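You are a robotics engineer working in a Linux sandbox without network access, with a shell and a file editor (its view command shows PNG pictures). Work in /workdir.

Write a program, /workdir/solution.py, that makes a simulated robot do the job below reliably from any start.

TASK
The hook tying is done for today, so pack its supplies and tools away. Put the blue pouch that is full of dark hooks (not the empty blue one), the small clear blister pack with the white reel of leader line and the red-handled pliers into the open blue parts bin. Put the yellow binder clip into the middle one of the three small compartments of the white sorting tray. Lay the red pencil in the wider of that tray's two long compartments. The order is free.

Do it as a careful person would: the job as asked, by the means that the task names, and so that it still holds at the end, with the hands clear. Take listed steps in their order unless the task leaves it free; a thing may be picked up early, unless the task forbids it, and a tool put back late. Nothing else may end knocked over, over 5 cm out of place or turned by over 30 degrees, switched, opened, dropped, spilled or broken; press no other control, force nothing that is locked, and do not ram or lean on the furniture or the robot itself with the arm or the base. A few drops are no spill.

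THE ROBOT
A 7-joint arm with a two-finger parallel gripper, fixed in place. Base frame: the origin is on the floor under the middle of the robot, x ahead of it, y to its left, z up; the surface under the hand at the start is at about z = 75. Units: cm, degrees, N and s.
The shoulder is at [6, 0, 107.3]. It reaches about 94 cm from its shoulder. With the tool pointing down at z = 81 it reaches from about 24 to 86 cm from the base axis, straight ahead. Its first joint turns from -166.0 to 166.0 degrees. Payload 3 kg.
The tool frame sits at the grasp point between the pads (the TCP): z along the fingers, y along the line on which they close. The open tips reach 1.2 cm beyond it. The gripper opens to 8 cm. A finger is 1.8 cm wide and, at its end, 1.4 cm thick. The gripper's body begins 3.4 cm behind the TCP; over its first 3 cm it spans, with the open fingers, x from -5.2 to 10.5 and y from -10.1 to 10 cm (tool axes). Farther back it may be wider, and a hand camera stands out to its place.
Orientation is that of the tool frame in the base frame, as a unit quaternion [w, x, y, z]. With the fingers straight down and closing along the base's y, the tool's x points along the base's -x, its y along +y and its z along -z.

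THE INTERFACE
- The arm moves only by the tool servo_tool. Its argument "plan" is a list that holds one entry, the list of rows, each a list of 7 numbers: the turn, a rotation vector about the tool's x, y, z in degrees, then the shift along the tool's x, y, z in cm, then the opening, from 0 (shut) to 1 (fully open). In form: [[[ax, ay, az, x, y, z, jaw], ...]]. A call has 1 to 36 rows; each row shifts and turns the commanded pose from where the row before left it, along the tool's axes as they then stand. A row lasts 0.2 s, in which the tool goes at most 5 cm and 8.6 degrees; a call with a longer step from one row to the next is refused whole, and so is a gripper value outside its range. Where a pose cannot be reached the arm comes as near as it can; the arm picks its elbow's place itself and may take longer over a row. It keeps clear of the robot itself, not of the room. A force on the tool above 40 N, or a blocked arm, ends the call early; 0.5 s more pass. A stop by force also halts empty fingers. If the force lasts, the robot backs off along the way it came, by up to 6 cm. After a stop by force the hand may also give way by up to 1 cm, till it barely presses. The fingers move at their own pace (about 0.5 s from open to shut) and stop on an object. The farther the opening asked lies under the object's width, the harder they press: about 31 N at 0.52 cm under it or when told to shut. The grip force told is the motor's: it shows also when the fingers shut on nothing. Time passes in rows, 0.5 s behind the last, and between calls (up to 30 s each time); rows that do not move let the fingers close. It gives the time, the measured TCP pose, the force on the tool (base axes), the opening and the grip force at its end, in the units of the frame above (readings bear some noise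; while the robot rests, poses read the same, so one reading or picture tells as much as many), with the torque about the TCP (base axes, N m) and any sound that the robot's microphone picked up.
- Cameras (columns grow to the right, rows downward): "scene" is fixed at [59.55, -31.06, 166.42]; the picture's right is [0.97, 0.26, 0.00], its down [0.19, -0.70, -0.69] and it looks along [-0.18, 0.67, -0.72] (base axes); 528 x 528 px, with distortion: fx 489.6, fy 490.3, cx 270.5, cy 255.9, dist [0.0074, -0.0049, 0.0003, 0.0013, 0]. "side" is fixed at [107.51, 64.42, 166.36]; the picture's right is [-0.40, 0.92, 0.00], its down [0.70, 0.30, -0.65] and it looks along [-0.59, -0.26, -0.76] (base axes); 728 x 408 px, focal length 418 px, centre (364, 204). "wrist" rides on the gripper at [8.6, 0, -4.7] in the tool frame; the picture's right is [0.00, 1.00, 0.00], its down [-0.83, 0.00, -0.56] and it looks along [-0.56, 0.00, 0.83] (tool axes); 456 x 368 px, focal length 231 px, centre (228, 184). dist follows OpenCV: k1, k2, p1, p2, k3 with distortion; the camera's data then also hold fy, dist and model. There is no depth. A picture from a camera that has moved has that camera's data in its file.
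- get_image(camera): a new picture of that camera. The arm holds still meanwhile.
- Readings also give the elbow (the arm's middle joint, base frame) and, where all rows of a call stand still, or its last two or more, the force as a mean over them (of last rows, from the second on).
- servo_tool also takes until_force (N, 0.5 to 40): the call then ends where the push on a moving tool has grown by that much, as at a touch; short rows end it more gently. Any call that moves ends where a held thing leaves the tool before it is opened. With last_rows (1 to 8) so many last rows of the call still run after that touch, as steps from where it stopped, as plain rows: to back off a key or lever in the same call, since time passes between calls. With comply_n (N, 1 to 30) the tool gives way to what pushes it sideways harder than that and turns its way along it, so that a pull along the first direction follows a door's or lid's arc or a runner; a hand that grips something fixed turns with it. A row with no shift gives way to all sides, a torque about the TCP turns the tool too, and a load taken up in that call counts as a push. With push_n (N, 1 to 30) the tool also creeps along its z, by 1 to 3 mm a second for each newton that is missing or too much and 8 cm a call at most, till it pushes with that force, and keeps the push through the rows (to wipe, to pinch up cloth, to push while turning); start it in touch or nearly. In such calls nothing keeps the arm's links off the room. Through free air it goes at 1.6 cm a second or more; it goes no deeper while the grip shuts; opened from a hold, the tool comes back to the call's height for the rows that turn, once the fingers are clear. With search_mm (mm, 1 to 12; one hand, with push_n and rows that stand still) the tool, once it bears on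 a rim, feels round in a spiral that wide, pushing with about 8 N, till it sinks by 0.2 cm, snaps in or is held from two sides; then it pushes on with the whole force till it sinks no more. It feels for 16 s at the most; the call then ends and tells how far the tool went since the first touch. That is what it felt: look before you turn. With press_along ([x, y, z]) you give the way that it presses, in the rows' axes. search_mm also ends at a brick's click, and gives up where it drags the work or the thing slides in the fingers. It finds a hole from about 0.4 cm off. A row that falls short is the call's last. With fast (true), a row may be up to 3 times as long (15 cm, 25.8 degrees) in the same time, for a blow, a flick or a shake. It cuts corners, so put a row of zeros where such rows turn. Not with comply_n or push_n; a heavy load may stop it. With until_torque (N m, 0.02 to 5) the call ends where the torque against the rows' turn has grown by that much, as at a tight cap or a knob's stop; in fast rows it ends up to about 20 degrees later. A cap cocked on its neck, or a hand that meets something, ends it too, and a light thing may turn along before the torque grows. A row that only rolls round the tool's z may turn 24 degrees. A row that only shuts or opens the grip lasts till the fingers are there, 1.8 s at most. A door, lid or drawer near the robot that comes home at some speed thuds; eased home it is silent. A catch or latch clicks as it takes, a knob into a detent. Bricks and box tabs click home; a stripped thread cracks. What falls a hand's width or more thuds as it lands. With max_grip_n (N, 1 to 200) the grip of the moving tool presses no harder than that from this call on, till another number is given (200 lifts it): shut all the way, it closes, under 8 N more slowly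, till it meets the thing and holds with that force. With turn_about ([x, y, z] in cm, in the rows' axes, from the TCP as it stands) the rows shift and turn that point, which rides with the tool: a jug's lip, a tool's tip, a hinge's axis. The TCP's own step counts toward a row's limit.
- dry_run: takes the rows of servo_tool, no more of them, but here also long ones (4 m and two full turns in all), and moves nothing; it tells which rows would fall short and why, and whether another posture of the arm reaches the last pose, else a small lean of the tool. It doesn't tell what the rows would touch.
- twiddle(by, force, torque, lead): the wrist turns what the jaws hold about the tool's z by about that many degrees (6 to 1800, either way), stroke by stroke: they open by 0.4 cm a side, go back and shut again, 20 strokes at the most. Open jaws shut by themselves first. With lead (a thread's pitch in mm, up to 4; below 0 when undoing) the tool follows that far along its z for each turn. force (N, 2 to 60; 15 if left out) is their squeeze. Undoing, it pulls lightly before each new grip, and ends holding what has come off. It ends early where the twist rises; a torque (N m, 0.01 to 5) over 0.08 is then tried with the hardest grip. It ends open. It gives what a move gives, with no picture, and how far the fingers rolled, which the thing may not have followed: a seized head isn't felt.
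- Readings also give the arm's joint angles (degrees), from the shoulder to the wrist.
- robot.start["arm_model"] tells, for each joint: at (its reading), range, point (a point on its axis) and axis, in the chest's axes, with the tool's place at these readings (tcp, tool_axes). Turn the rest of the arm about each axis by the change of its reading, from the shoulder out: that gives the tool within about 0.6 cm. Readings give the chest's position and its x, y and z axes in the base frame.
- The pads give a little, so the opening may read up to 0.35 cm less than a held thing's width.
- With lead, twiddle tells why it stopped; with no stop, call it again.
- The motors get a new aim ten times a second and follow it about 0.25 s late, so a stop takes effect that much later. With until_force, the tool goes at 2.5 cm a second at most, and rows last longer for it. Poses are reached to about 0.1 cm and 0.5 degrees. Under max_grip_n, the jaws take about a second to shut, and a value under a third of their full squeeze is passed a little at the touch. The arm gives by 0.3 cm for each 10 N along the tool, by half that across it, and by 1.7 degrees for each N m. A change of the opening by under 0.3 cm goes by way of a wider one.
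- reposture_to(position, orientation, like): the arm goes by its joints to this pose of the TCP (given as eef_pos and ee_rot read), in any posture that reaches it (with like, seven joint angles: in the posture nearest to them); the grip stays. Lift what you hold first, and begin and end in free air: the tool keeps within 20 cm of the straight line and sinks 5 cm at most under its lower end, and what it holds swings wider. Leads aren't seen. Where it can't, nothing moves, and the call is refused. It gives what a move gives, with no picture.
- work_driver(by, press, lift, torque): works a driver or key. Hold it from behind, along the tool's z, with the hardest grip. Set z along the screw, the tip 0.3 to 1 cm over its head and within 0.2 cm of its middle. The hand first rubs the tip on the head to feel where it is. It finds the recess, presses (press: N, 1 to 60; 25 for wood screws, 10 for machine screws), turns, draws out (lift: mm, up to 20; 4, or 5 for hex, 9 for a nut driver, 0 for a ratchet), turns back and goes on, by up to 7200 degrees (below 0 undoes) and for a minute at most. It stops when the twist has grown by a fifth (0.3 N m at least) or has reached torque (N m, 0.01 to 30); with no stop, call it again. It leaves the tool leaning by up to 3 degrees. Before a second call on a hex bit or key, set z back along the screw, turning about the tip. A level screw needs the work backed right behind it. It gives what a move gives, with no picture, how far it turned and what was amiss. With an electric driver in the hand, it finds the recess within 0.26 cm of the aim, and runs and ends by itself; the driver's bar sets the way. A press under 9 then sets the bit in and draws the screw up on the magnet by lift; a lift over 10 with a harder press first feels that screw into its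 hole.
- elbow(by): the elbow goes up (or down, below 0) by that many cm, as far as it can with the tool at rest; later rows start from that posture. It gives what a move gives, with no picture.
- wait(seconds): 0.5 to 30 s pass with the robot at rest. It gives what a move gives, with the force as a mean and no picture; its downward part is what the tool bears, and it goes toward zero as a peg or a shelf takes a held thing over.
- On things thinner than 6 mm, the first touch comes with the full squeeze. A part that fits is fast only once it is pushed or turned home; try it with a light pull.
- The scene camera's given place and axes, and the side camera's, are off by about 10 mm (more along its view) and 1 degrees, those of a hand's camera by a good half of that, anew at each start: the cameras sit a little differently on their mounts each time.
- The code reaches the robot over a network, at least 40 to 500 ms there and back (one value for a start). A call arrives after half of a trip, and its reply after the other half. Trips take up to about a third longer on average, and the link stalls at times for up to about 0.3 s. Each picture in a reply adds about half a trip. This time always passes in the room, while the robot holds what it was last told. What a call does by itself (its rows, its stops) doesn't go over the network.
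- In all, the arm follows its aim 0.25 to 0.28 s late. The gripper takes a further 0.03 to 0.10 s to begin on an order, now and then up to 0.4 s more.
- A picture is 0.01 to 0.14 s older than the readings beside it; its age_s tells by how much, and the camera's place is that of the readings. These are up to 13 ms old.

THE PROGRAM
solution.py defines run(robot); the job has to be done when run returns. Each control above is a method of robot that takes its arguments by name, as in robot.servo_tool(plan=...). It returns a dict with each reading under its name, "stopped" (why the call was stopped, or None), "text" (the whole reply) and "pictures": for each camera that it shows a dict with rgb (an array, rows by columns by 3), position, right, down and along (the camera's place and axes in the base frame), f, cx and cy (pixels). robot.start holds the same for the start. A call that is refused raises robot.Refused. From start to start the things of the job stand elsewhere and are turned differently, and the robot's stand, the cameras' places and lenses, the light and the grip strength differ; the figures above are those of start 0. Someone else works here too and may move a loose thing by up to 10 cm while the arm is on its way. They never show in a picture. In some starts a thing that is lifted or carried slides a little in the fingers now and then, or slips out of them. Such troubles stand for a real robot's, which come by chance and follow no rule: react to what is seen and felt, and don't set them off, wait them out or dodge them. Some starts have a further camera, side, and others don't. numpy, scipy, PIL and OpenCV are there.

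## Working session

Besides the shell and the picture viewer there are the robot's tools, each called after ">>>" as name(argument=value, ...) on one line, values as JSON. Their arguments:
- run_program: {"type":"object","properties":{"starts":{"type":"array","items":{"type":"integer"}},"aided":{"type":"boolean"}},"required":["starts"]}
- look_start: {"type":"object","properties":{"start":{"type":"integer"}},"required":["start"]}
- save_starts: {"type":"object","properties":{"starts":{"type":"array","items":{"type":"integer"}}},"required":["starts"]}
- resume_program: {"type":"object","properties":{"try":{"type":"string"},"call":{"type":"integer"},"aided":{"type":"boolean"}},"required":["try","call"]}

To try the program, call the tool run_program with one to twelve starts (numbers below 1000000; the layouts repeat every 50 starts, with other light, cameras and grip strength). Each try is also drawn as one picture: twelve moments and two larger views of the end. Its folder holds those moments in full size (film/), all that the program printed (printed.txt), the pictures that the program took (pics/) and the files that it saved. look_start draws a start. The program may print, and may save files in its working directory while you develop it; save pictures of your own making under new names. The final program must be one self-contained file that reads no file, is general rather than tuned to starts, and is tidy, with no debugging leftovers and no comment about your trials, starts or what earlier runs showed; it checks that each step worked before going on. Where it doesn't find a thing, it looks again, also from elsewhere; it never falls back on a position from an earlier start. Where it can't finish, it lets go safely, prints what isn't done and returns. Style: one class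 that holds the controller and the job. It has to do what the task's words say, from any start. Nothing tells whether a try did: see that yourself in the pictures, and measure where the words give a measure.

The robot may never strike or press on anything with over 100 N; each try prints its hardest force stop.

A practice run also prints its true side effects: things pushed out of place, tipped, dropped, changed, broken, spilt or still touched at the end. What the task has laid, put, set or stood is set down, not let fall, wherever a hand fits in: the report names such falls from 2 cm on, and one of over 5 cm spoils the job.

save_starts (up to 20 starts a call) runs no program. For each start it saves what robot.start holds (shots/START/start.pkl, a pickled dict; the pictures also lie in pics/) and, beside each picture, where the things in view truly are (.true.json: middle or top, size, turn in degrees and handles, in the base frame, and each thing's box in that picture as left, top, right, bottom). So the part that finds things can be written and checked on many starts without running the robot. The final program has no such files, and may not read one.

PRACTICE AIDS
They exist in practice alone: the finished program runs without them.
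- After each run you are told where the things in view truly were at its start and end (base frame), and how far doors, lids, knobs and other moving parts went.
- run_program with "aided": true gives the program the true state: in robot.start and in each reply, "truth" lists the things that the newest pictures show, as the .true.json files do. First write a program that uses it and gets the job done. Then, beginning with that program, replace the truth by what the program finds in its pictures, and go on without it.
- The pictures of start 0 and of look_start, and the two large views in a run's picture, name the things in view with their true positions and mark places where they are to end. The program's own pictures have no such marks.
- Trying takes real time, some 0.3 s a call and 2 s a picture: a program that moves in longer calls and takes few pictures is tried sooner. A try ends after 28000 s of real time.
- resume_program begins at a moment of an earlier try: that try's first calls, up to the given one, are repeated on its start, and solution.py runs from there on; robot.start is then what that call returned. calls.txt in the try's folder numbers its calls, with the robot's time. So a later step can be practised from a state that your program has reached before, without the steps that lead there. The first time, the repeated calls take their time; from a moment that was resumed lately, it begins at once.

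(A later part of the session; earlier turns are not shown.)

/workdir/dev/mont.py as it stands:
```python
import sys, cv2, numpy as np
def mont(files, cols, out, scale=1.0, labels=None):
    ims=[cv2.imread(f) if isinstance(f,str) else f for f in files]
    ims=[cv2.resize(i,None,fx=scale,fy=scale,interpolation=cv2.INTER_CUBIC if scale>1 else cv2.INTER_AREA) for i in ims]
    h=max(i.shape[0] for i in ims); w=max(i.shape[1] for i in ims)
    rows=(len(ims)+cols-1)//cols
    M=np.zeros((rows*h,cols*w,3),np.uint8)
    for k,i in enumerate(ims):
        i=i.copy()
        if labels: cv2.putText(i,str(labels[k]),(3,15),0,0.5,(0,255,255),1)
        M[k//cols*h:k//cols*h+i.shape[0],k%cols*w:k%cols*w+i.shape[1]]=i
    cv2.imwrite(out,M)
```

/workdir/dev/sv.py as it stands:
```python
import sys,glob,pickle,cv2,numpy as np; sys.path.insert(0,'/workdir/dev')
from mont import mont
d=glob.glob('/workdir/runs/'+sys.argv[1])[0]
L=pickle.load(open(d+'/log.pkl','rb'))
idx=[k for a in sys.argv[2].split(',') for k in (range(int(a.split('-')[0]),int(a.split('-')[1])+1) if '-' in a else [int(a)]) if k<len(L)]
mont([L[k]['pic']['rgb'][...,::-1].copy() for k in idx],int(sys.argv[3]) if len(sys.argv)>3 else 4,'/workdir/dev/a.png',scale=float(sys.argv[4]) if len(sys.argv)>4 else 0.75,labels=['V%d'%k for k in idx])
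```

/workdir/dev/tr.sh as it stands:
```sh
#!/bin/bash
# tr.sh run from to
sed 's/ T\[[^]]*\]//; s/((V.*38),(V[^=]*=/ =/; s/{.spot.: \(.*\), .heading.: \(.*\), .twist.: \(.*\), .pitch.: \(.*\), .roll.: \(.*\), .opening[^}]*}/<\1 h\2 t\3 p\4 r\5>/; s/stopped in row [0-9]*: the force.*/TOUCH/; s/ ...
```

>>> run_program(starts=[1,2,4,5,6,7,8,9,10,11], aided=true)

```text
start 1: the program ran to its end; ended at 177 s after 110 calls; force stops 0; side effects: none; picture: runs/013_start1/film.png
truly, at the start (base frame, cm): hook pouch middle [61.1, 56.7, 76.0]; blue bin top [80.1, 11.7, 75.4], turned 2.0 degrees; leader line pack middle [40.2, 29.1, 76.0], turned -142.0 degrees; binder clip middle [15.9, 49.8, 75.4], turned -85.0 degrees; rig tray top [21.8, 57.7, 75.4], turned -40.0 degrees; pliers middle [56.9, 19.9, 75.8], turned -102.0 degrees; pencil middle [66.5, 32.7, 75.4], turned 135.0 degrees; rig tray top [25.6, 62.2, 75.4], turned -40.0 degrees; clip jaw middle [15.9, 50.8, 75.9], turned to -0.0 degrees (shut 0.0, open 24.0); sorting tray middle [24.3, 60.6, 76.7], turned -40.0 degrees
truly, at the end (base frame, cm): hook pouch middle [61.1, 56.7, 76.0]; blue bin top [80.1, 11.7, 75.4], turned 2.0 degrees; leader line pack middle [40.2, 29.1, 76.0], turned -142.0 degrees; binder clip middle [15.9, 49.8, 75.4], turned -85.0 degrees; rig tray top [21.8, 57.7, 75.4], turned -40.0 degrees; pliers middle [56.9, 19.9, 75.8], turned -102.0 degrees; pencil middle [66.5, 32.7, 75.4], turned 135.0 degrees; rig tray top [25.6, 62.2, 75.4], turned -40.0 degrees
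truly, parts that move: clip jaw turns from 0 (shut) to 24 (open) degrees: -0 at the start, -0 to -0 on the way, -0 at the end
g: the tray was not found
g: the tray was not found
Not put away: pliers, pack, pouch, clip, pencil

start 2: the program ran to its end; ended at 230 s after 127 calls; force stops 0; side effects: none; picture: runs/013_start2/film.png
truly, at the start (base frame, cm): hook pouch middle [54.0, 56.7, 76.0]; blue bin top [59.0, 5.4, 75.4], turned 40.0 degrees; leader line pack middle [19.5, 39.0, 76.0], turned 7.0 degrees; binder clip middle [34.8, 29.7, 75.4], turned 23.0 degrees; rig tray top [9.9, 56.4, 75.4], turned 7.0 degrees; pliers middle [47.4, 36.2, 75.8], turned 173.0 degrees; pencil middle [73.2, 20.0, 75.4], turned -110.0 degrees; rig tray top [9.1, 62.3, 75.4], turned 7.0 degrees; parts bin middle [59.0, 5.4, 81.2], turned 40.0 degrees; clip jaw middle [33.9, 29.3, 75.9], turned to -0.0 degrees (shut 0.0, open 24.0)
truly, at the end (base frame, cm): hook pouch middle [54.0, 56.7, 76.0]; leader line pack middle [19.5, 39.0, 76.0], turned 7.0 degrees; binder clip middle [34.8, 29.7, 75.4], turned 23.0 degrees; rig tray top [9.9, 56.4, 75.4], turned 7.0 degrees; pliers middle [47.4, 36.2, 75.8], turned 173.0 degrees; pencil middle [73.2, 20.0, 75.4], turned -110.0 degrees; rig tray top [9.1, 62.3, 75.4], turned 7.0 degrees; sorting tray middle [9.4, 60.2, 76.7], turned 7.0 degrees; clip jaw middle [33.9, 29.3, 75.9], turned to -0.0 degrees (shut 0.0, open 24.0)
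truly, parts that move: clip jaw turns from 0 (shut) to 24 (open) degrees: -0 at the start, -0 to -0 on the way, -0 at the end
g: the tray was not found
g: the tray was not found
Not put away: pliers, pack, pouch, clip, pencil

start 4: the program ran to its end; ended at 327 s after 161 calls; force stops 1, the hardest at 40 N; side effects: none; picture: runs/013_start4/film.png
truly, at the start (base frame, cm): hook pouch middle [57.5, 53.2, 76.0]; blue bin top [84.1, 9.0, 75.4], turned 9.0 degrees; leader line pack middle [42.4, 42.7, 76.0], turned -82.0 degrees; binder clip middle [34.0, 26.1, 75.4], turned 135.0 degrees; rig tray top [17.6, 60.5, 75.4], turned 127.0 degrees; pliers middle [54.1, 15.9, 75.8], turned -19.0 degrees; pencil middle [62.4, 37.4, 75.5], turned 57.0 degrees; rig tray top [12.9, 56.9, 75.4], turned 127.0 degrees; clip jaw middle [34.7, 25.4, 75.9], turned to -0.0 degrees (shut 0.0, open 24.0)
truly, at the end (base frame, cm): hook pouch middle [88.7, 6.9, 79.5]; blue bin top [84.1, 9.0, 75.4], turned 9.0 degrees; leader line pack middle [83.4, 6.2, 77.8], turned -81.0 degrees; binder clip middle [17.4, 60.9, 75.8], turned 127.0 degrees; rig tray top [17.6, 60.5, 75.4], turned 127.0 degrees; pliers middle [85.0, 8.6, 76.2], turned 99.0 degrees; pencil middle [13.0, 56.8, 75.8], turned 128.0 degrees; rig tray top [12.9, 56.9, 75.4], turned 127.0 degrees; sorting tray middle [14.6, 58.2, 76.7], turned 127.0 degrees; clip jaw middle [18.0, 60.1, 76.3], turned to -0.0 degrees (shut 0.0, open 24.0); spool of braid middle [26.8, 83.4, 76.1], turned -53.0 degrees; magnifying glass middle [36.7, 72.1, 75.9], turned 35.0 degrees
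truly, parts that move: clip jaw turns from 0 (shut) to 24 (open) degrees: -0 at the start, -0 to -0 on the way, -0 at the end
pack_away: stopped in row 13: the held thing left the tool; the commanded pose is now the measured one
pack_away: stopped in row 7: the held thing left the tool; the commanded pose is now the measured one
Everything is put away.

start 5: the program ran to its end; ended at 258 s after 123 calls; force stops 0; side effects: none; picture: runs/013_start5/film.png
truly, at the start (base frame, cm): hook pouch middle [54.0, 56.7, 76.0]; blue bin top [77.5, 11.2, 75.4], turned 97.0 degrees; leader line pack middle [31.5, 52.6, 76.0], turned -120.0 degrees; binder clip middle [24.3, 47.0, 75.4], turned 3.0 degrees; rig tray top [2.4, 55.9, 75.4], turned -51.0 degrees; pliers middle [35.1, 32.8, 75.8], turned -164.0 degrees; pencil middle [69.7, 49.9, 75.4], turned -146.0 degrees; rig tray top [7.0, 59.7, 75.4], turned -51.0 degrees; clip jaw middle [23.3, 47.0, 75.9], turned to -0.0 degrees (shut 0.0, open 24.0); sorting tray middle [5.3, 58.3, 76.7], turned -51.0 degrees
truly, at the end (base frame, cm): hook pouch middle [54.0, 56.7, 76.0]; blue bin top [77.5, 11.2, 75.4], turned 97.0 degrees; leader line pack middle [31.5, 52.6, 76.0], turned -120.0 degrees; binder clip middle [24.3, 47.0, 75.4], turned 3.0 degrees; rig tray top [2.4, 55.9, 75.4], turned -51.0 degrees; pliers middle [35.1, 32.8, 75.8], turned -164.0 degrees; pencil middle [69.7, 49.9, 75.4], turned -146.0 degrees; rig tray top [7.0, 59.7, 75.4], turned -51.0 degrees; foam board middle [51.1, 57.8, 75.3], turned -54.0 degrees; milk carton middle [58.9, 67.5, 81.2], turned 40.0 degrees; empty pouch middle [68.8, 66.2, 75.2]; clip jaw middle [23.3, 47.0, 75.9], turned to -0.0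 degrees (shut 0.0, open 24.0); magnifying glass middle [33.2, 75.7, 75.9], turned 35.0 degrees; hook rig middle [86.2, 55.9, 75.0]; hook rig middle [86.8, 58.1, 75.0]
truly, parts that move: clip jaw turns from 0 (shut) to 24 (open) degrees: -0 at the start, -0 to -0 on the way, -0 at the end
g: the tray was not found
g: the tray was not found
Not put away: pliers, pack, pouch, clip, pencil

start 6: the program ran to its end; ended at 282 s after 127 calls; force stops 0; side effects: none; picture: runs/013_start6/film.png
truly, at the start (base frame, cm): hook pouch middle [50.5, 60.3, 76.0]; blue bin top [60.8, 6.9, 75.4], turned -23.0 degrees; leader line pack middle [29.5, 57.6, 76.0], turned -132.0 degrees; binder clip middle [29.3, 39.5, 75.4], turned -159.0 degrees; rig tray top [7.5, 72.1, 75.4], turned 149.0 degrees; pliers middle [36.8, 28.7, 75.8], turned -1.0 degrees; pencil middle [57.6, 36.2, 75.4], turned -62.0 degrees; rig tray top [4.4, 67.0, 75.4], turned 149.0 degrees; clip jaw middle [30.2, 39.9, 75.9], turned to -0.0 degrees (shut 0.0, open 24.0)
truly, at the end (base frame, cm): hook pouch middle [63.3, 11.5, 78.6]; blue bin top [60.8, 6.9, 75.4], turned -23.0 degrees; leader line pack middle [58.9, 5.2, 77.8], turned 67.0 degrees; binder clip middle [7.6, 71.9, 75.8], turned 149.0 degrees; rig tray top [7.4, 72.1, 75.4], turned 149.0 degrees; pliers middle [61.6, 6.1, 76.2], turned 67.0 degrees; pencil middle [4.1, 66.8, 75.8], turned 149.0 degrees; rig tray top [4.4, 67.0, 75.4], turned 149.0 degrees; sorting tray middle [5.5, 68.8, 76.7], turned 149.0 degrees; clip jaw middle [8.4, 71.4, 76.3], turned to -0.0 degrees (shut 0.0, open 24.0); spool of braid middle [19.8, 90.5, 76.1], turned -53.0 degrees; magnifying glass middle [29.7, 79.2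, 75.9], turned 35.0 degrees; long wooden rule middle [17.6, 104.0, 75.1], turned 45.0 degrees
truly, parts that move: clip jaw turns from 0 (shut) to 24 (open) degrees: -0 at the start, -0 to -0 on the way, -0 at the end
Everything is put away.

start 7: the program ran to its end; ended at 81 s after 42 calls; force stops 0; side effects: none; picture: runs/013_start7/film.png
truly, at the start (base frame, cm): hook pouch middle [54.0, 56.8, 76.0]; blue bin top [57.6, 9.9, 75.4], turned -80.0 degrees; leader line pack middle [33.7, 52.0, 76.0], turned -129.0 degrees; binder clip middle [23.3, 34.3, 75.4], turned 71.0 degrees; rig tray top [12.9, 62.9, 75.4], turned 95.0 degrees; pliers middle [33.4, 32.6, 75.8], turned -114.0 degrees; pencil middle [77.3, 33.3, 75.4], turned -47.0 degrees; rig tray top [7.0, 62.4, 75.4], turned 95.0 degrees; clip jaw middle [23.0, 33.3, 75.9], turned to -0.0 degrees (shut 0.0, open 24.0)
truly, at the end (base frame, cm): hook pouch middle [54.0, 56.8, 76.0]; blue bin top [57.6, 9.9, 75.4], turned -80.0 degrees; leader line pack middle [33.7, 52.0, 76.0], turned -129.0 degrees; binder clip middle [23.3, 34.3, 75.4], turned 71.0 degrees; rig tray top [12.9, 62.9, 75.4], turned 95.0 degrees; pliers middle [33.4, 32.6, 75.8], turned -114.0 degrees; pencil middle [77.3, 33.3, 75.4], turned -47.0 degrees; rig tray top [7.0, 62.4, 75.4], turned 95.0 degrees
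truly, parts that move: clip jaw turns from 0 (shut) to 24 (open) degrees: -0 at the start, -0 to -0 on the way, -0 at the end
g: the arm fell short
g: the arm fell short
Not put away: pliers, pack, pouch, clip, pencil

start 8: the program ran to its end; ended at 442 s after 193 calls; force stops 2, the hardest at 40 N; side effects: none; picture: runs/013_start8/film.png
truly, at the start (base frame, cm): hook pouch middle [50.5, 53.2, 76.0]; blue bin top [56.6, 4.6, 75.4], turned -74.0 degrees; leader line pack middle [42.5, 37.8, 76.0], turned 134.0 degrees; binder clip middle [25.4, 54.6, 75.4], turned -82.0 degrees; rig tray top [2.3, 61.7, 75.4], turned -139.0 degrees; pliers middle [25.7, 32.3, 75.8], turned -134.0 degrees; pencil middle [68.9, 41.8, 75.4], turned -53.0 degrees; rig tray top [6.2, 57.2, 75.4], turned -139.0 degrees; clip jaw middle [25.3, 55.6, 75.9], turned to -0.0 degrees (shut 0.0, open 24.0)
truly, at the end (base frame, cm): hook pouch middle [52.6, 2.8, 79.2]; blue bin top [56.6, 4.6, 75.4], turned -74.0 degrees; leader line pack middle [54.6, 3.0, 77.9], turned 1.0 degrees; binder clip middle [2.6, 61.8, 75.8], turned -46.0 degrees; rig tray top [2.3, 61.7, 75.4], turned -139.0 degrees; pliers middle [56.0, 5.3, 76.2], turned -165.0 degrees; pencil middle [6.0, 57.0, 75.8], turned 41.0 degrees; rig tray top [6.2, 57.3, 75.4], turned -139.0 degrees; sorting tray middle [4.8, 58.9, 76.7], turned -139.0 degrees; clip jaw middle [1.9, 62.5, 76.3], turned to -0.0 degrees (shut 0.0, open 24.0); spool of braid middle [19.8, 83.4, 76.1], turned -53.0 degrees; magnifying glass middle [29.7, 72.1, 75.9], turned 35.0 degrees
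truly, parts that move: clip jaw turns from 0 (shut) to 24 (open) degrees: -0 at the start, -0 to -0 on the way, -0 at the end
pack_away: stopped in row 10: the force on the tool passed its limit at 40 N (the readings are from after the stop); the commanded pose is now the measured one
pack_away: stopped in row 11: the held thing left the tool; the commanded pose is now the measured one
pack_away: the pack has moved
pack_away: a finger landed on something beside the pouch
pack_away: the pencil is not held properly
Everything is put away.

start 9: the program ran to its end; ended at 80 s after 51 calls; force stops 0; side effects: none; picture: runs/013_start9/film.png
truly, at the start (base frame, cm): hook pouch middle [61.1, 56.7, 76.0]; blue bin top [61.8, 11.9, 75.4], turned 33.0 degrees; leader line pack middle [25.5, 45.1, 76.0], turned 155.0 degrees; binder clip middle [50.2, 43.1, 75.4], turned -140.0 degrees; rig tray top [7.7, 57.2, 75.4], turned -47.0 degrees; pliers middle [41.9, 29.0, 75.8], turned 69.0 degrees; pencil middle [65.9, 39.3, 75.4], turned -136.0 degrees; rig tray top [12.0, 61.3, 75.4], turned -47.0 degrees; parts bin middle [61.8, 11.9, 81.2], turned 33.0 degrees
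truly, at the end (base frame, cm): hook pouch middle [61.1, 56.7, 76.0]; blue bin top [61.8, 11.9, 75.4], turned 33.0 degrees; leader line pack middle [25.5, 45.1, 76.0], turned 155.0 degrees; binder clip middle [50.2, 43.1, 75.4], turned -140.0 degrees; rig tray top [7.7, 57.2, 75.4], turned -47.0 degrees; pliers middle [41.9, 29.0, 75.8], turned 69.0 degrees; pencil middle [65.9, 39.3, 75.4], turned -136.0 degrees; rig tray top [12.0, 61.3, 75.4], turned -47.0 degrees; parts bin middle [61.8, 11.9, 81.2], turned 33.0 degrees
truly, parts that move: clip jaw turns from 0 (shut) to 24 (open) degrees: -0 at the start, -0 to -0 on the way, -0 at the end
g: the arm fell short
g: the arm fell short
Not put away: pliers, pack, pouch, clip, pencil

start 10: the program ran to its end; ended at 502 s after 230 calls; force stops 2, the hardest at 40 N; side effects: none; picture: runs/013_start10/film.png
truly, at the start (base frame, cm): hook pouch middle [50.5, 60.3, 76.0]; blue bin top [68.7, 13.5, 75.4], turned -62.0 degrees; leader line pack middle [23.9, 52.7, 76.0], turned -90.0 degrees; binder clip middle [10.9, 49.7, 75.4], turned 120.0 degrees; rig tray top [7.1, 74.3, 75.4], turned 141.0 degrees; pliers middle [30.6, 42.1, 75.8], turned 46.0 degrees; pencil middle [67.4, 52.6, 75.4], turned -146.0 degrees; rig tray top [3.4, 69.7, 75.4], turned 141.0 degrees; clip jaw middle [11.4, 48.8, 75.9], turned to -0.0 degrees (shut 0.0, open 24.0)
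truly, at the end (base frame, cm): hook pouch middle [67.7, 12.3, 80.0]; blue bin top [68.7, 13.5, 75.4], turned -62.0 degrees; leader line pack middle [67.2, 11.3, 77.8], turned -153.0 degrees; binder clip middle [6.9, 74.2, 75.8], turned 140.0 degrees; rig tray top [7.1, 74.2, 75.4], turned 140.0 degrees; pliers middle [68.6, 12.6, 76.2], turned 28.0 degrees; pencil middle [3.5, 69.6, 75.8], turned 141.0 degrees; rig tray top [3.3, 69.7, 75.4], turned 140.0 degrees; clip jaw middle [7.7, 73.6, 76.3], turned to -0.0 degrees (shut 0.0, open 24.0); sorting tray middle [4.7, 71.3, 76.7], turned 140.0 degrees; spool of braid middle [19.8, 90.5, 76.1], turned -53.0 degrees; magnifying glass middle [29.7, 79.2, 75.9], turned 35.0 degrees; long wooden rule middle [17.6, 104.0, 75.1], turned 45.0 degrees; foam board middle [47.6, 61.4, 75.3], turned -54.0 degrees
truly, parts that move: clip jaw turns from 0 (shut) to 24 (open) degrees: -0 at the start, -0 to -0 on the way, -0 at the end
pack_away: stopped in row 9: the force on the tool passed its limit at 40 N (the readings are from after the stop); the commanded pose is now the measured one
pack_away: stopped in row 9: the force on the tool passed its limit at 40 N (the readings are from after the stop); the commanded pose is now the measured one
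pack_away: stopped in row 13: the held thing left the tool; the commanded pose is now the measured one
pack_away: stopped in row 5: the held thing left the tool; the commanded pose is now the measured one
pack_away: the pencil was not found
pack_away: the pencil was not found
Everything is put away.

start 11: the program ran to its end; ended at 350 s after 140 calls; force stops 0; side effects: none; picture: runs/013_start11/film.png
truly, at the start (base frame, cm): hook pouch middle [50.5, 60.3, 76.0]; blue bin top [72.1, 19.8, 75.4], turned 122.0 degrees; leader line pack middle [24.7, 50.4, 76.0], turned -62.0 degrees; binder clip middle [35.5, 49.3, 75.4], turned 14.0 degrees; rig tray top [10.1, 64.8, 75.4], turned 106.0 degrees; pliers middle [30.0, 36.3, 75.8], turned -170.0 degrees; pencil middle [58.3, 46.2, 75.4], turned 51.0 degrees; rig tray top [4.4, 63.1, 75.4], turned 106.0 degrees; clip jaw middle [34.5, 49.0, 75.9], turned to -0.0 degrees (shut 0.0, open 24.0); sorting tray middle [6.4, 63.7, 76.7], turned 106.0 degrees
truly, at the end (base frame, cm): hook pouch middle [75.8, 22.7, 79.4]; blue bin top [72.1, 19.8, 75.4], turned 122.0 degrees; leader line pack middle [75.1, 20.3, 77.7], turned -148.0 degrees; binder clip middle [9.3, 64.4, 75.8], turned -164.0 degrees; rig tray top [10.1, 64.7, 75.4], turned 106.0 degrees; pliers middle [69.5, 19.3, 76.2], turned -148.0 degrees; pencil middle [4.3, 63.1, 75.8], turned -75.0 degrees; rig tray top [4.4, 63.1, 75.4], turned 106.0 degrees; sorting tray middle [6.4, 63.6, 76.7], turned 106.0 degrees; clip jaw middle [10.3, 64.7, 76.3], turned to -0.0 degrees (shut 0.0, open 24.0); spool of braid middle [19.8, 90.5, 76.1], turned -53.0 degrees; magnifying glass middle [29.7, 79.2, 75.9], turned 35.0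 degrees; long wooden rule middle [17.6, 104.0, 75.1], turned 45.0 degrees
truly, parts that move: clip jaw turns from 0 (shut) to 24 (open) degrees: -0 at the start, -0 to -0 on the way, -0 at the end
pack_away: the pliers has moved
Everything is put away.
```

```bash
cd /workdir && W=150 dev/tr.sh 013_start1 1 36; echo; W=150 dev/tr.sh 013_start7 | grep -v "^ *match\|^ *>" | head -30; python dev/sv.py 013_start1 0-11 4 0.8
```

```text
> survey()
 > sweep()
 #1 t6 p[3.18, 60.0, 114.47] g7.99 F[-0.1, 1.4, 0.6] q[95, 15, 5, 87, -25, 92, -58] 
 #3 t9 p[31.68, 54.24, 114.43] g7.99 F[0.0, -0.2, 0.6] q[76, 15, -4, 88, -23, 90, -59] 
 #5 t11 p[54.08, 35.79, 114.57] g7.99 F[0.5, 0.0, -0.2] q[60, 15, -18, 88, -20, 89, -61] 
 #7 t14 p[65.46, 8.95, 114.53] g7.99 F[-0.5, -1.1, 0.0] q[44, 17, -33, 88, -15, 88, -64] 
 elbow #8 t15 p[65.45, 8.97, 114.53] g7.99 F[0.0, 0.0, 0.1] q[44, 17, -33, 88, -15, 88, -64] ['out of reach, approached as far as the arm can: row 1']
 sweep = ((V0,[ 3.51 59.95 75. ],38),(V1,[31.94 54.1 75. ],38),(V2,[54.3 35.59 75. ],38),(V3,[65.36 8.75 75. ],38),(V4,[47.45 40.57 75. ],62),(V5,[47.
 > find(tray)
 #12 t21 p[23.75, 64.28, 95.13] g7.99 F[0.6, -0.1, -0.6] q[82, 51, -5, 56, -12, 101, -29] 
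 match(tray,V6,[ 25.34 60.1 75. 140. ],14) = (0.45,[ 25.03 59.33 75. 320.34])
 #14 t26 p[28.65, 60.47, 98.54] g7.99 F[0.6, -0.2, -0.6] q[67, 18, 4, 108, -20, 47, -103] 
 match(tray,V7,[ 25.34 60.1 75. 140. ],14) = (0.47,[ 25.8 60.76 75. 320.19])
 #16 t30 p[24.05, 64.31, 95.34] g7.99 F[0.1, -0.8, 0.1] q[82, 51, -4, 55, -13, 102, -29] 
 match(tray,V8,[ 25.34 60.1 75. 140. ],14) = (0.45,[ 25.05 59.37 75. 320.38])
 #18 t34 p[28.57, 60.58, 98.55] g7.99 F[0.9, 0.5, 0.2] q[66, 19, 6, 107, -21, 48, -102] 
 match(tray,V9,[ 25.34 60.1 75. 140. ],14) = (0.47,[ 25.82 60.75 75. 320.2 ])
 #20 t36 p[52.01, 57.1, 95.44] g7.99 F[-0.4, 0.0, 0.3] q[62, 32, -8, 95, -39, 39, -94] 
 match(tray,V10,[ 56.54 57.1 75. 126. ],14) = (0.00,[62.8 60.76 75. 36.06])
 #22 t40 p[57.05, 53.65, 98.5] g7.99 F[0.8, 0.5, 0.5] q[55, 50, -10, 53, -3, 85, -50] 
 match(tray,V11,[ 56.54 57.1 75. 126. ],14) = (0.00,[ 61.48 53.38 75. 126.08])
 #24 t44 p[42.27, 7.66, 95.28] g7.99 F[0.4, -0.4, -0.7] q[42, 0, -27, 135, -7, 77, -9] 
 elbow #25 t45 p[42.25, 7.69, 95.31] g7.99 F[-0.3, -0.8, -0.5] q[42, 0, -27, 135, -7, 77, -9] ['out of reach, approached as far as the arm can: row 1'
 match(tray,V12,[38.1 5.59 75. 14. ],14) = (0.00,[ 35.19 6.72 75. 315.03])
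 #27 t49 p[39.23, 2.33, 98.54] g7.99 F[-0.1, -0.4, 0.0] q[42, -38, -34, 162, -43, 57, -67] 
 elbow #28 t50 p[39.22, 2.31, 98.54] g7.99 F[0.2, -0.9, -0.7] q[28, -34, -19, 163, -33, 52, -74] ['out of reach, approached as far as the arm can: row
 match(tray,V13,[38.1 5.59 75. 14. ],14) = (0.00,[ 37.7 2.91 75. 315.15])
 > sweep()
 #30 t53 p[65.4, 8.9, 114.61] g7.99 F[-0.2, -0.6, 0.5] q[29, 15, -14, 88, -21, 89, -61] 
 #32 t56 p[54.24, 35.72, 114.72] g7.99 F[0.5, 0.0, -0.2] q[44, 15, 0, 87, -24, 91, -58] 
 #34 t59 p[31.69, 54.18, 114.7] g7.99 F[-0.4, 0.1, -0.1] q[63, 15, 10, 87, -26, 92, -57] 
 #36 t61 p[3.04, 60.09, 114.6] g7.99 F[0.9, -0.6, -0.4] q[79, 16, 25, 87, -30, 93, -54] 
 elbow #37 t62 p[3.05, 60.09, 114.6] g7.99 F[-0.3, -0.2, 0.2] q[79, 16, 25, 87, -30, 93, -54] ['out of reach, approached as far as the arm can: row 1'
 sweep = ((V14,[65.36 8.75 75. ],38),(V15,[54.3 35.59 75. ],38),(V16,[31.94 54.1 75. ],38),(V17,[ 3.51 59.95 75. ],38),(V18,[47.45 40.57 75. ],62),(V1
 #41 t66 p[21.1, 61.23, 95.48] g7.99 F[-0.3, 0.0, 0.2] q[71, 27, 15, 100, -43, 69, -54] 
 match(tray,V20,[ 25.34 60.1 75. 140. ],14) = (0.46,[ 25.17 59.76 75. 320.35])

 #1 t6 p[-10.06, 57.87, 114.58] g8.00 F[0.1, -0.5, 1.0] q[99, 15, 16, 87, -28, 92, -56] 
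 #3 t9 p[19.09, 58.73, 114.51] g8.00 F[0.0, -0.1, 0.2] q[80, 15, 6, 87, -25, 91, -58] 
 #5 t12 p[45.12, 45.78, 114.48] g8.00 F[1.0, 1.3, 0.1] q[65, 15, -9, 87, -21, 90, -60] 
 #7 t15 p[62.03, 22.07, 114.64] g8.00 F[-0.3, 0.5, 0.3] q[50, 16, -24, 88, -18, 89, -63] 
 sweep = ((V0,[-9.73 57.9 75. ],38),(V1,[19.3 58.51 75. ],38),(V2,[45.21 45.42 75. ],38),(V3,[61.94 21.69 75. ],38),(V4,[37.42 48.75 75. ],62),(V5,[37
 #11 t22 p[10.38, 66.66, 95.36] g8.00 F[0.0, -0.3, 0.1] q[82, 55, 0, 48, 12, 108, 21] 
 #13 t26 p[10.88, 60.56, 98.41] g8.00 F[0.2, -0.8, 1.1] q[83, 20, 5, 103, -15, 66, -45] 
 #15 t30 p[10.44, 66.65, 95.2] g8.00 F[0.3, -0.3, 0.2] q[82, 55, 0, 48, 12, 108, 21] 
 #17 t34 p[10.97, 60.6, 98.46] g8.00 F[0.3, -0.4, 0.5] q[84, 20, 4, 102, -14, 67, -45] 
 #19 t40 p[-16.3, 27.27, 97.14] g8.00 F[-0.3, 1.0, 0.8] q[41, 68, 103, 137, -52, 106, 33] ["out of reach, approached as far as the arm can: row 12 (ro
 ! find RuntimeError('the arm fell short')
! survey RuntimeError('the arm fell short')
 #20 t43 p[-10.07, 58.1, 114.28] g8.00 F[-0.7, -0.8, 0.9] q[58, 59, 98, 82, -76, 125, -35] 
 elbow #21 t45 p[-10.14, 58.06, 114.3] g8.00 F[-0.7, 0.9, -0.1] q[81, 19, 39, 86, -34, 95, -52] ['out of reach, approached as far as the arm can: row 
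 #23 t48 p[19.02, 58.62, 114.04] g8.00 F[0.6, 0.7, 0.8] q[62, 17, 28, 87, -31, 93, -54] 
 elbow #24 t49 p[19.04, 58.61, 114.06] g8.00 F[-0.1, -0.3, -0.4] q[62, 17, 28, 87, -31, 93, -54] ['out of reach, approached as far as the arm can: row
 #26 t52 p[45.12, 45.88, 114.81] g8.00 F[-0.2, -0.4, 0.8] q[44, 16, 15, 86, -28, 93, -56] 
 #28 t54 p[62.01, 22.22, 114.57] g8.00 F[0.0, 0.4, -0.3] q[27, 15, 3, 87, -25, 91, -58] 
 sweep = ((V10,[-9.73 57.9 75. ],38),(V11,[19.3 58.51 75. ],38),(V12,[45.21 45.42 75. ],38),(V13,[61.94 21.69 75. ],38),(V14,[37.42 48.75 75. ],62),(V
 #32 t61 p[10.48, 66.86, 95.34] g8.00 F[-0.5, -0.5, 0.6] q[73, 57, 18, 47, -1, 107, 26] 
 #34 t65 p[10.99, 60.68, 98.54] g8.00 F[0.3, 0.2, 0.1] q[62, 23, 29, 102, -24, 69, -39] 
 elbow #35 t66 p[10.97, 60.69, 98.52] g8.00 F[-0.7, -0.2, 0.5] q[62, 23, 29, 102, -24, 69, -38] ['out of reach, approached as far as the arm can: row 
 #37 t70 p[10.5, 66.74, 95.41] g8.00 F[0.0, 0.0, -0.5] q[72, 56, 19, 48, -1, 106, 26] 
 #39 t74 p[10.99, 60.7, 98.67] g8.00 F[0.1, -0.5, 0.7] q[63, 22, 28, 101, -23, 69, -39] 
 elbow #40 t75 p[10.99, 60.71, 98.64] g8.00 F[-0.2, 0.1, -0.6] q[63, 22, 28, 101, -23, 69, -39] ['out of reach, approached as far as the arm can: row 
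 #42 t81 p[-16.85, 26.94, 97.35] g8.00 F[0.0, -0.1, -0.2] q[42, 69, 103, 137, -52, 106, 34] ["out of reach, approached as far as the arm can: row 12 (
 ! find RuntimeError('the arm fell short')
! survey RuntimeError('the arm fell short')
mount [0. 0. 0. 0. 0. 0.] cpu 10
```

View /workdir/dev/a.png

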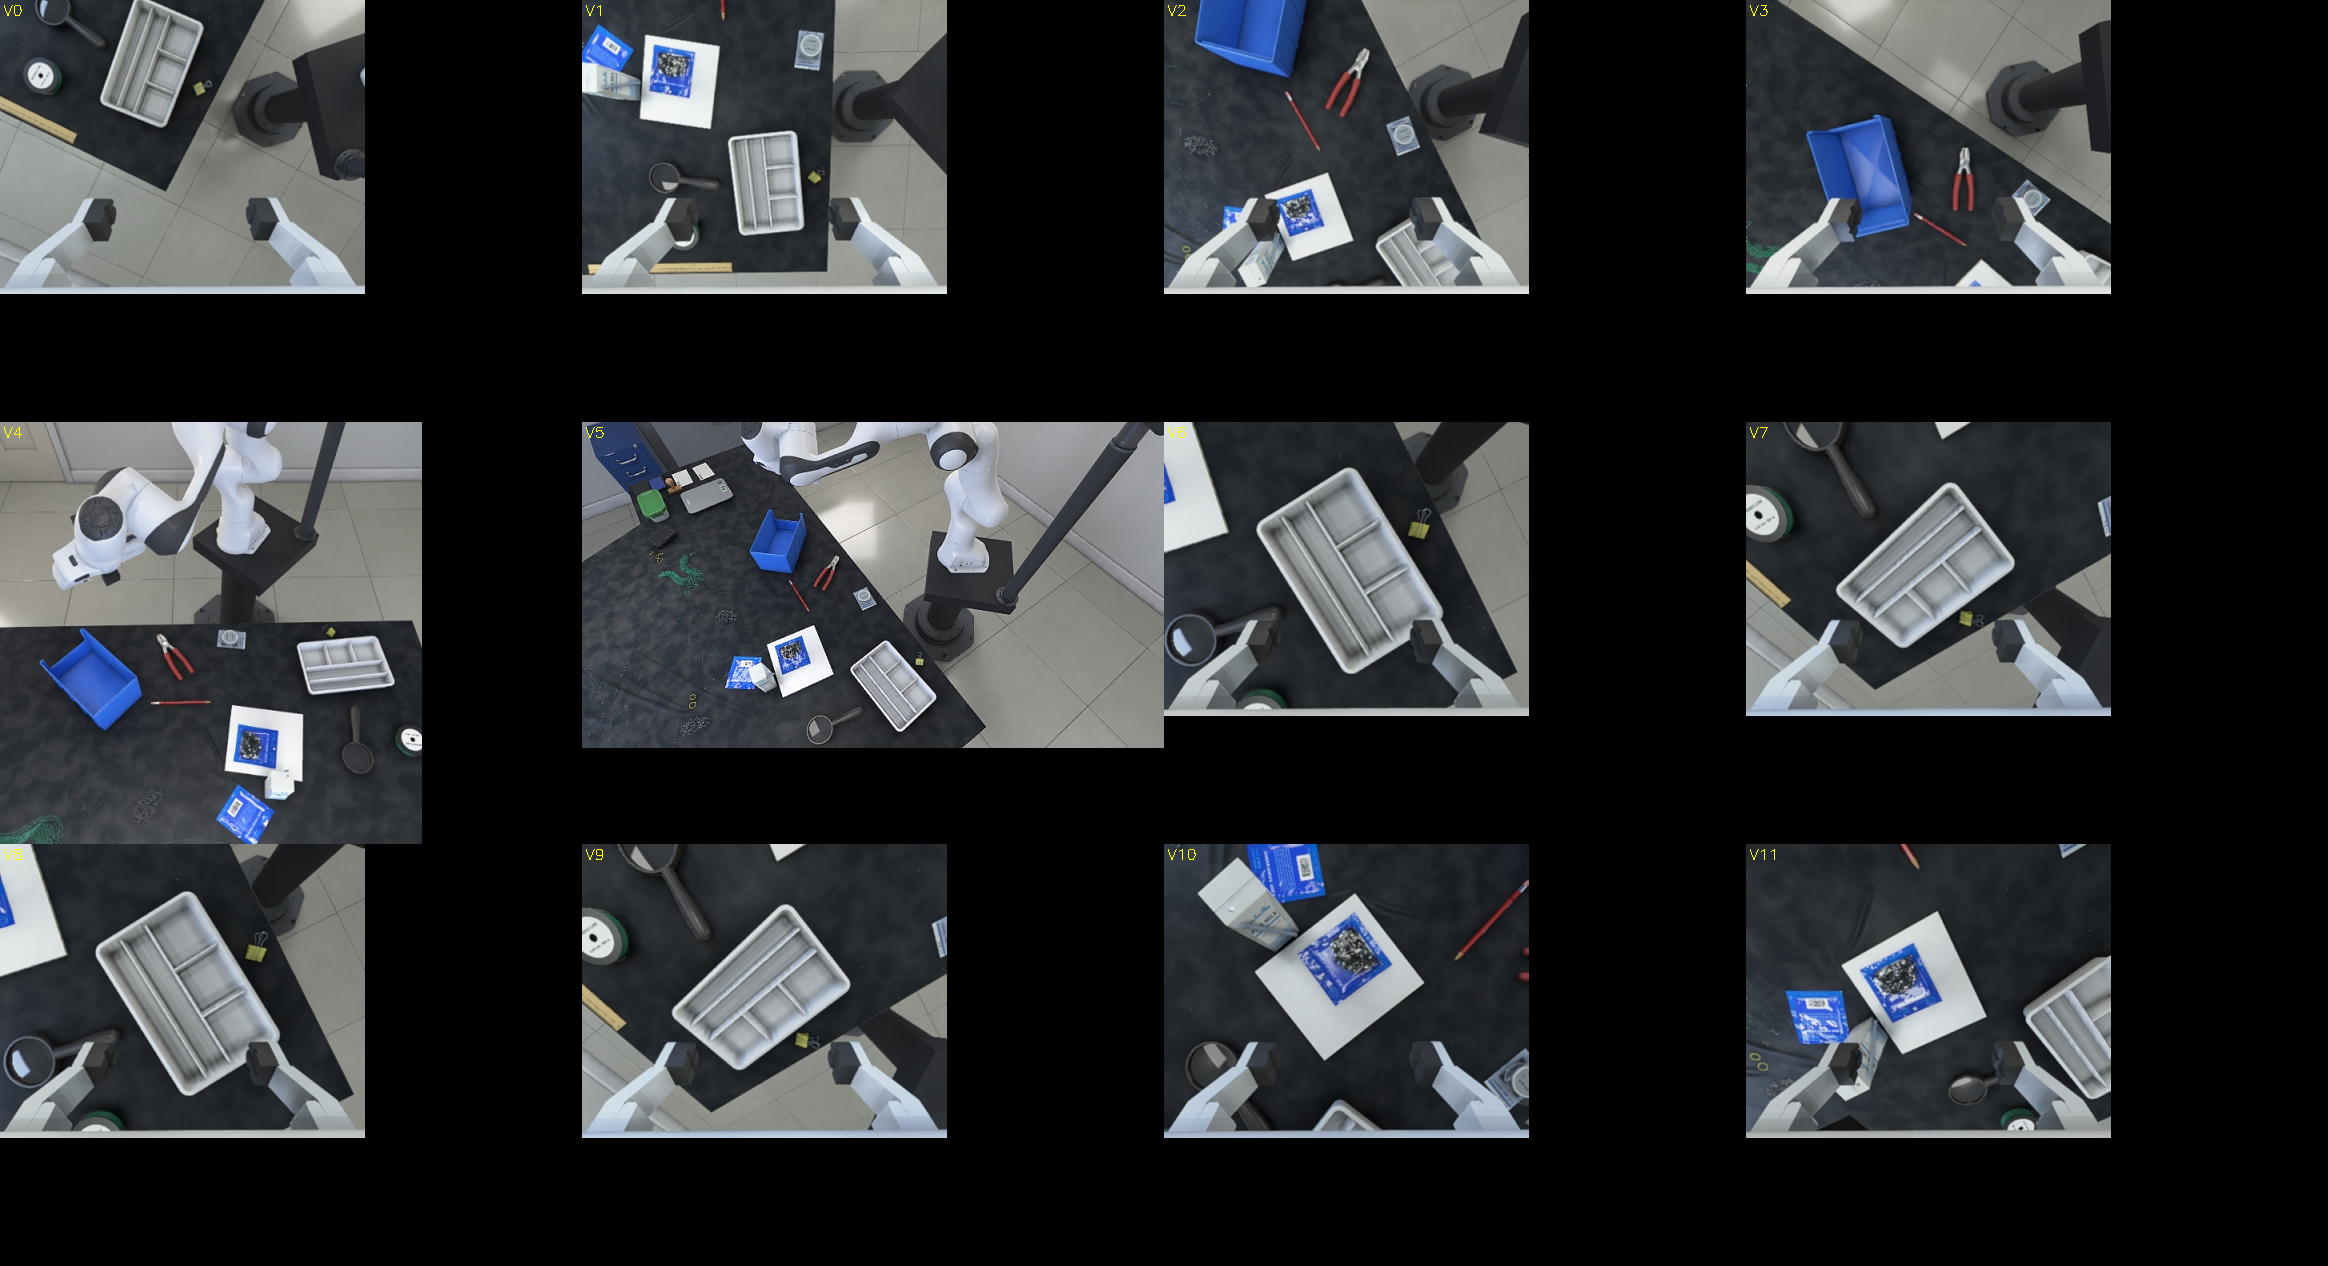

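```bash
cd /workdir && for s in 4 8 10; do echo "== $s"; grep -n -B4 -A3 "passed its limit\|left the tool" runs/013_start$s/trace.txt | grep -v "^[0-9]*. *!\|match" | sed 's/ T\[[^]]*\]//; s/{.spot.: \(.*\), .heading.: \(.*\), .twist.: \(.*\), .pitch.: \(.*\), .roll.: \(.*\), .opening[^}]*}/<\1 h\2 t\3 p\4 r\5>/; s/  */ /g' | cut -c1-170; done
```

```text
== 4
70- #60 t129 p[42.4, 42.79, 76.43] g5.54 F[0.2, -0.4, -0.3] q[42, 34, 6, 122, -9, 24, -132] 
71- #61 t130 p[42.47, 42.73, 78.38] g5.54 F[0.3, -0.3, -0.7] q[41, 31, 7, 123, -8, 26, -132] 
72-> deliver(pack,<(0, 0) h90 t0 p0 r0>)
73- choose_place(pack,<(0, 0) h90 t0 p0 r0>) = ([83.24 6.43 80.8 ],R)
74: #62 t134 p[57.02, 29.75, 84.35] g0.01 F[-0.2, -2.0, -0.2] q[36, 26, -5, 118, 4, 35, -97] stopped in row 13: the held thing left the tool; the command 
76-> recover(pack)
77- #63 t135 p[56.97, 29.93, 84.36] g0.99 F[0.1, 0.0, 1.5] q[36, 26, -5, 118, 4, 35, -97] 
78- #64 t137 p[57.01, 29.83, 90.33] g0.99 F[-0.2, 0.5, 0.4] q[35, 20, -5, 118, 3, 42, -96] 
--
174- #133 t280 p[65.88, 43.06, 76.69] g0.60 F[-2.5, 0.1, 2.5] q[43, 58, -11, 74, 13, 48, -28] 
175- #134 t281 p[66.07, 42.95, 78.55] g0.59 F[-0.1, -1.3, 0.2] q[43, 56, -11, 75, 12, 49, -28] 
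176-> deliver(pencil,<(6.2, 0) h0 t0 p0 r0>)
177- choose_place(pencil,<(6.2, 0) h0 t0 p0 r0>) = ([ 9.43 61.69 79.88],R)
178: #135 t283 p[55.33, 46.8, 81.18] g0.00 F[-1.0, 1.5, -0.1] q[49, 42, -6, 95, 10, 42, -33] stopped in row 7: the held thing left the tool; the commande 
180-> recover(pencil)
181- #136 t285 p[55.51, 46.54, 81.11] g1.22 F[-0.6, -0.1, -0.2] q[48, 42, -6, 95, 10, 42, -33] 
182- #137 t286 p[55.49, 46.54, 87.15] g1.22 F[0.8, -0.7, -0.2] q[49, 36, -7, 96, 8, 47, -32] 
--
198- #146 t303 p[52.49, 34.25, 79.17] g2.59 F[-0.5, -0.1, -0.6] q[42, 31, -6, 120, 6, 28, -37] 
199- #148 t305 p[52.48, 34.27, 77.29] g2.59 F[-0.2, -0.8, -0.6] q[42, 34, -5, 119, 6, 26, -37] 
200- #149 t307 p[52.52, 34.26, 76.22] g2.59 F[-0.2, 0.8, 0.1] q[42, 35, -5, 119, 7, 25, -37] stopped in row 9: the force on the tool changed by as much a 
201- #150 t309 p[52.52, 34.26, 76.22] g2.59 F[-0.9, -1.0, 2.6] q[42, 35, -5, 119, 7, 25, -37] 
202: #151 t310 p[52.47, 34.25, 76.24] g1.13 F[0.7, 0.2, -0.2] q[42, 35, -5, 119, 7, 25, -37] stopped in row 1: the force on the tool passed its limit at 
203- #152 t311 p[52.5, 34.32, 78.21] g0.67 F[0.2, 0.5, 0.1] q[42, 33, -5, 119, 6, 27, -37] 
204-> deliver(pencil,<(-6.2, 0) h0 t0 p0 r0>)
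205- choose_place(pencil,<(-6.2, 0) h0 t0 p0 r0>) = ([16.63 52.24 79.88],R)
== 8
34-> pick(pliers,<(-1.5, 0) h0 t0 p-10 r0>)
35- #30 t87 p[27.27, 33.04, 85.43] g7.99 F[-0.3, -0.2, 0.8] q[44, 3, 12, 151, 2, 35, -171] 
36- #32 t90 p[27.19, 33.05, 79.54] g7.99 F[0.3, 0.2, 0.7] q[47, 13, 8, 150, 0, 25, -169] 
37- #34 t93 p[27.19, 33.09, 77.6] g7.99 F[-0.2, 0.1, -0.1] q[47, 17, 8, 149, -1, 23, -168] 
38: #35 t96 p[27.24, 33.07, 76.38] g7.99 F[-0.7, 0.4, 0.0] q[47, 19, 7, 148, -2, 21, -168] stopped in row 10: the force on the tool passed its limit at 
40-> recover(pliers)
41- #36 t98 p[27.3, 33.09, 82.39] g7.99 F[-0.7, 0.5, 0.1] q[45, 8, 10, 150, 0, 30, -170] 
42-> find(bin)
--
84- #66 t165 p[42.4, 37.87, 76.37] g5.54 F[-0.4, 0.3, -0.4] q[31, 31, 12, 129, -17, 20, -165] 
85- #67 t167 p[42.4, 37.85, 78.35] g5.54 F[0.7, 0.4, -0.7] q[30, 28, 13, 130, -16, 23, -166] 
86-> deliver(pack,<(0, 0) h90 t0 p0 r0>)
87- choose_place(pack,<(0, 0) h90 t0 p0 r0>) = ([54.61 2.75 80.8 ],R)
88: #68 t170 p[47.67, 22.81, 85.95] g0.01 F[0.5, 0.4, -0.1] q[20, 10, 8, 142, -2, 27, -142] stopped in row 11: the held thing left the tool; the command 
90-> recover(pack)
91- #69 t172 p[47.62, 22.85, 85.92] g1.00 F[0.2, 0.9, 0.1] q[20, 10, 8, 142, -3, 27, -142] 
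92- #70 t174 p[47.61, 22.85, 91.96] g1.00 F[0.1, -0.6, -0.1] q[19, 1, 9, 141, 0, 36, -144] 
--
229- #163 t376 p[73.04, 36.53, 79.32] g2.66 F[-0.6, -0.3, -0.4] q[38, 61, -15, 64, 16, 55, 74] 
230- #165 t379 p[72.95, 36.59, 77.31] g2.66 F[0.4, -0.5, -0.1] q[38, 63, -15, 64, 16, 54, 74] 
231- #166 t382 p[72.98, 36.52, 76.24] g2.66 F[0.3, -0.3, 0.3] q[38, 65, -14, 63, 16, 53, 74] stopped in row 10: the force on the tool changed by as much 
232- #167 t384 p[72.99, 36.52, 76.24] g2.68 F[-1.2, -1.3, 3.7] q[38, 65, -14, 63, 16, 53, 74] 
233: #168 t385 p[72.98, 36.51, 76.25] g1.85 F[-1.0, 1.1, 0.4] q[38, 65, -14, 63, 16, 53, 74] stopped in row 1: the force on the tool passed its limit at 
235-> recover(pencil)
236- #169 t386 p[72.99, 36.53, 76.25] g3.08 F[-0.8, -0.8, 0.1] q[38, 65, -14, 63, 16, 53, 74] 
== 10
35-> pick(pliers,<(-1.5, 0) h0 t0 p0 r0>)
36- #31 t86 p[29.48, 41.6, 85.21] g7.98 F[-0.1, -0.6, -0.5] q[73, 11, -12, 141, 5, 26, 10] 
37- #33 t89 p[29.26, 41.62, 79.35] g7.98 F[-0.3, 1.2, 0.1] q[71, 21, -8, 140, 9, 18, 7] 
38- #35 t91 p[29.4, 41.61, 77.36] g7.98 F[0.1, 0.5, -0.5] q[71, 24, -8, 139, 12, 16, 5] 
39: #36 t94 p[29.3, 41.73, 76.24] g7.98 F[1.2, 1.1, 0.0] q[70, 26, -7, 138, 13, 15, 5] stopped in row 9: the force on the tool passed its limit at 
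41-> recover(pliers)
42- #37 t96 p[29.42, 41.72, 82.28] g7.98 F[-0.2, 0.0, -0.6] q[73, 16, -11, 141, 8, 22, 8] 
43-> find(bin)
--
55-> pick(pliers,<(-1.5, 0) h180 t0 p0 r0>)
56- #43 t114 p[29.16, 41.62, 85.21] g7.98 F[0.0, 0.2, 0.4] q[53, 11, 7, 142, -3, 26, -162] 
57- #45 t117 p[29.2, 41.58, 79.25] g7.98 F[0.2, -0.5, 0.9] q[56, 21, 4, 140, -4, 18, -161] 
58- #47 t120 p[29.15, 41.58, 77.31] g7.98 F[-0.1, 0.3, 0.1] q[56, 24, 3, 140, -5, 15, -160] 
59: #48 t122 p[29.16, 41.56, 76.26] g7.98 F[0.5, 0.9, -0.7] q[56, 26, 3, 139, -6, 14, -160] stopped in row 9: the force on the tool passed its limit at 
61-> recover(pliers)
62- #49 t124 p[29.14, 41.55, 82.1] g7.98 F[0.4, 0.0, 0.4] q[53, 16, 6, 141, -4, 22, -161] 
63-> find(bin)
--
106- #80 t192 p[24.03, 52.73, 76.43] g5.53 F[0.6, 1.1, 0.4] q[59, 33, 10, 123, -14, 23, -98] 
107- #81 t193 p[24.11, 52.75, 78.5] g5.53 F[-0.1, -0.5, -0.1] q[58, 31, 11, 124, -13, 25, -98] 
108-> deliver(pack,<(0, 0) h90 t0 p0 r0>)
109- choose_place(pack,<(0, 0) h90 t0 p0 r0>) = ([67.25 11.2 80.8 ],R)
110: #82 t197 p[43.19, 34.31, 85.7] g0.02 F[0.7, -1.1, 0.3] q[34, 14, 7, 136, -3, 29, -108] stopped in row 13: the held thing left the tool; the command 
112-> recover(pack)
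113- #83 t198 p[43.07, 34.52, 85.69] g0.99 F[0.5, -0.2, -0.6] q[34, 14, 7, 136, -3, 29, -107] 
114- #84 t200 p[42.95, 34.47, 91.72] g0.99 F[-0.4, -0.7, -0.8] q[34, 6, 8, 136, -1, 37, -109] 
--
133- #97 t224 p[33.95, 43.33, 77.22] g7.97 F[-0.1, 0.1, -0.2] q[59, 28, -2, 132, 3, 19, 69] 
134- #98 t227 p[33.95, 43.3, 76.23] g7.97 F[-0.6, -0.4, 0.4] q[59, 29, -2, 132, 3, 18, 69] stopped in row 8: the force on the tool changed by as much a 
135- #99 t228 p[34.01, 43.24, 76.35] g7.97 F[0.0, 0.1, -0.1] q[59, 29, -2, 132, 3, 18, 69] 
136- #100 t230 p[33.99, 43.27, 76.42] g5.52 F[-0.2, 0.1, 1.9] q[59, 29, -2, 132, 3, 18, 69] 
137: #101 t232 p[33.91, 43.28, 78.44] g0.02 F[0.3, 0.1, 0.3] q[59, 26, -2, 133, 2, 20, 69] stopped in row 5: the held thing left the tool; the commande 
139-> recover(pack)
140- #102 t234 p[33.91, 43.28, 78.44] g1.01 F[-0.5, -0.8, 0.1] q[59, 26, -2, 133, 2, 20, 69] 
141- #103 t236 p[33.95, 43.21, 84.53] g1.01 F[0.2, 0.0, -0.7] q[60, 17, -3, 134, 1, 28, 70] 
```

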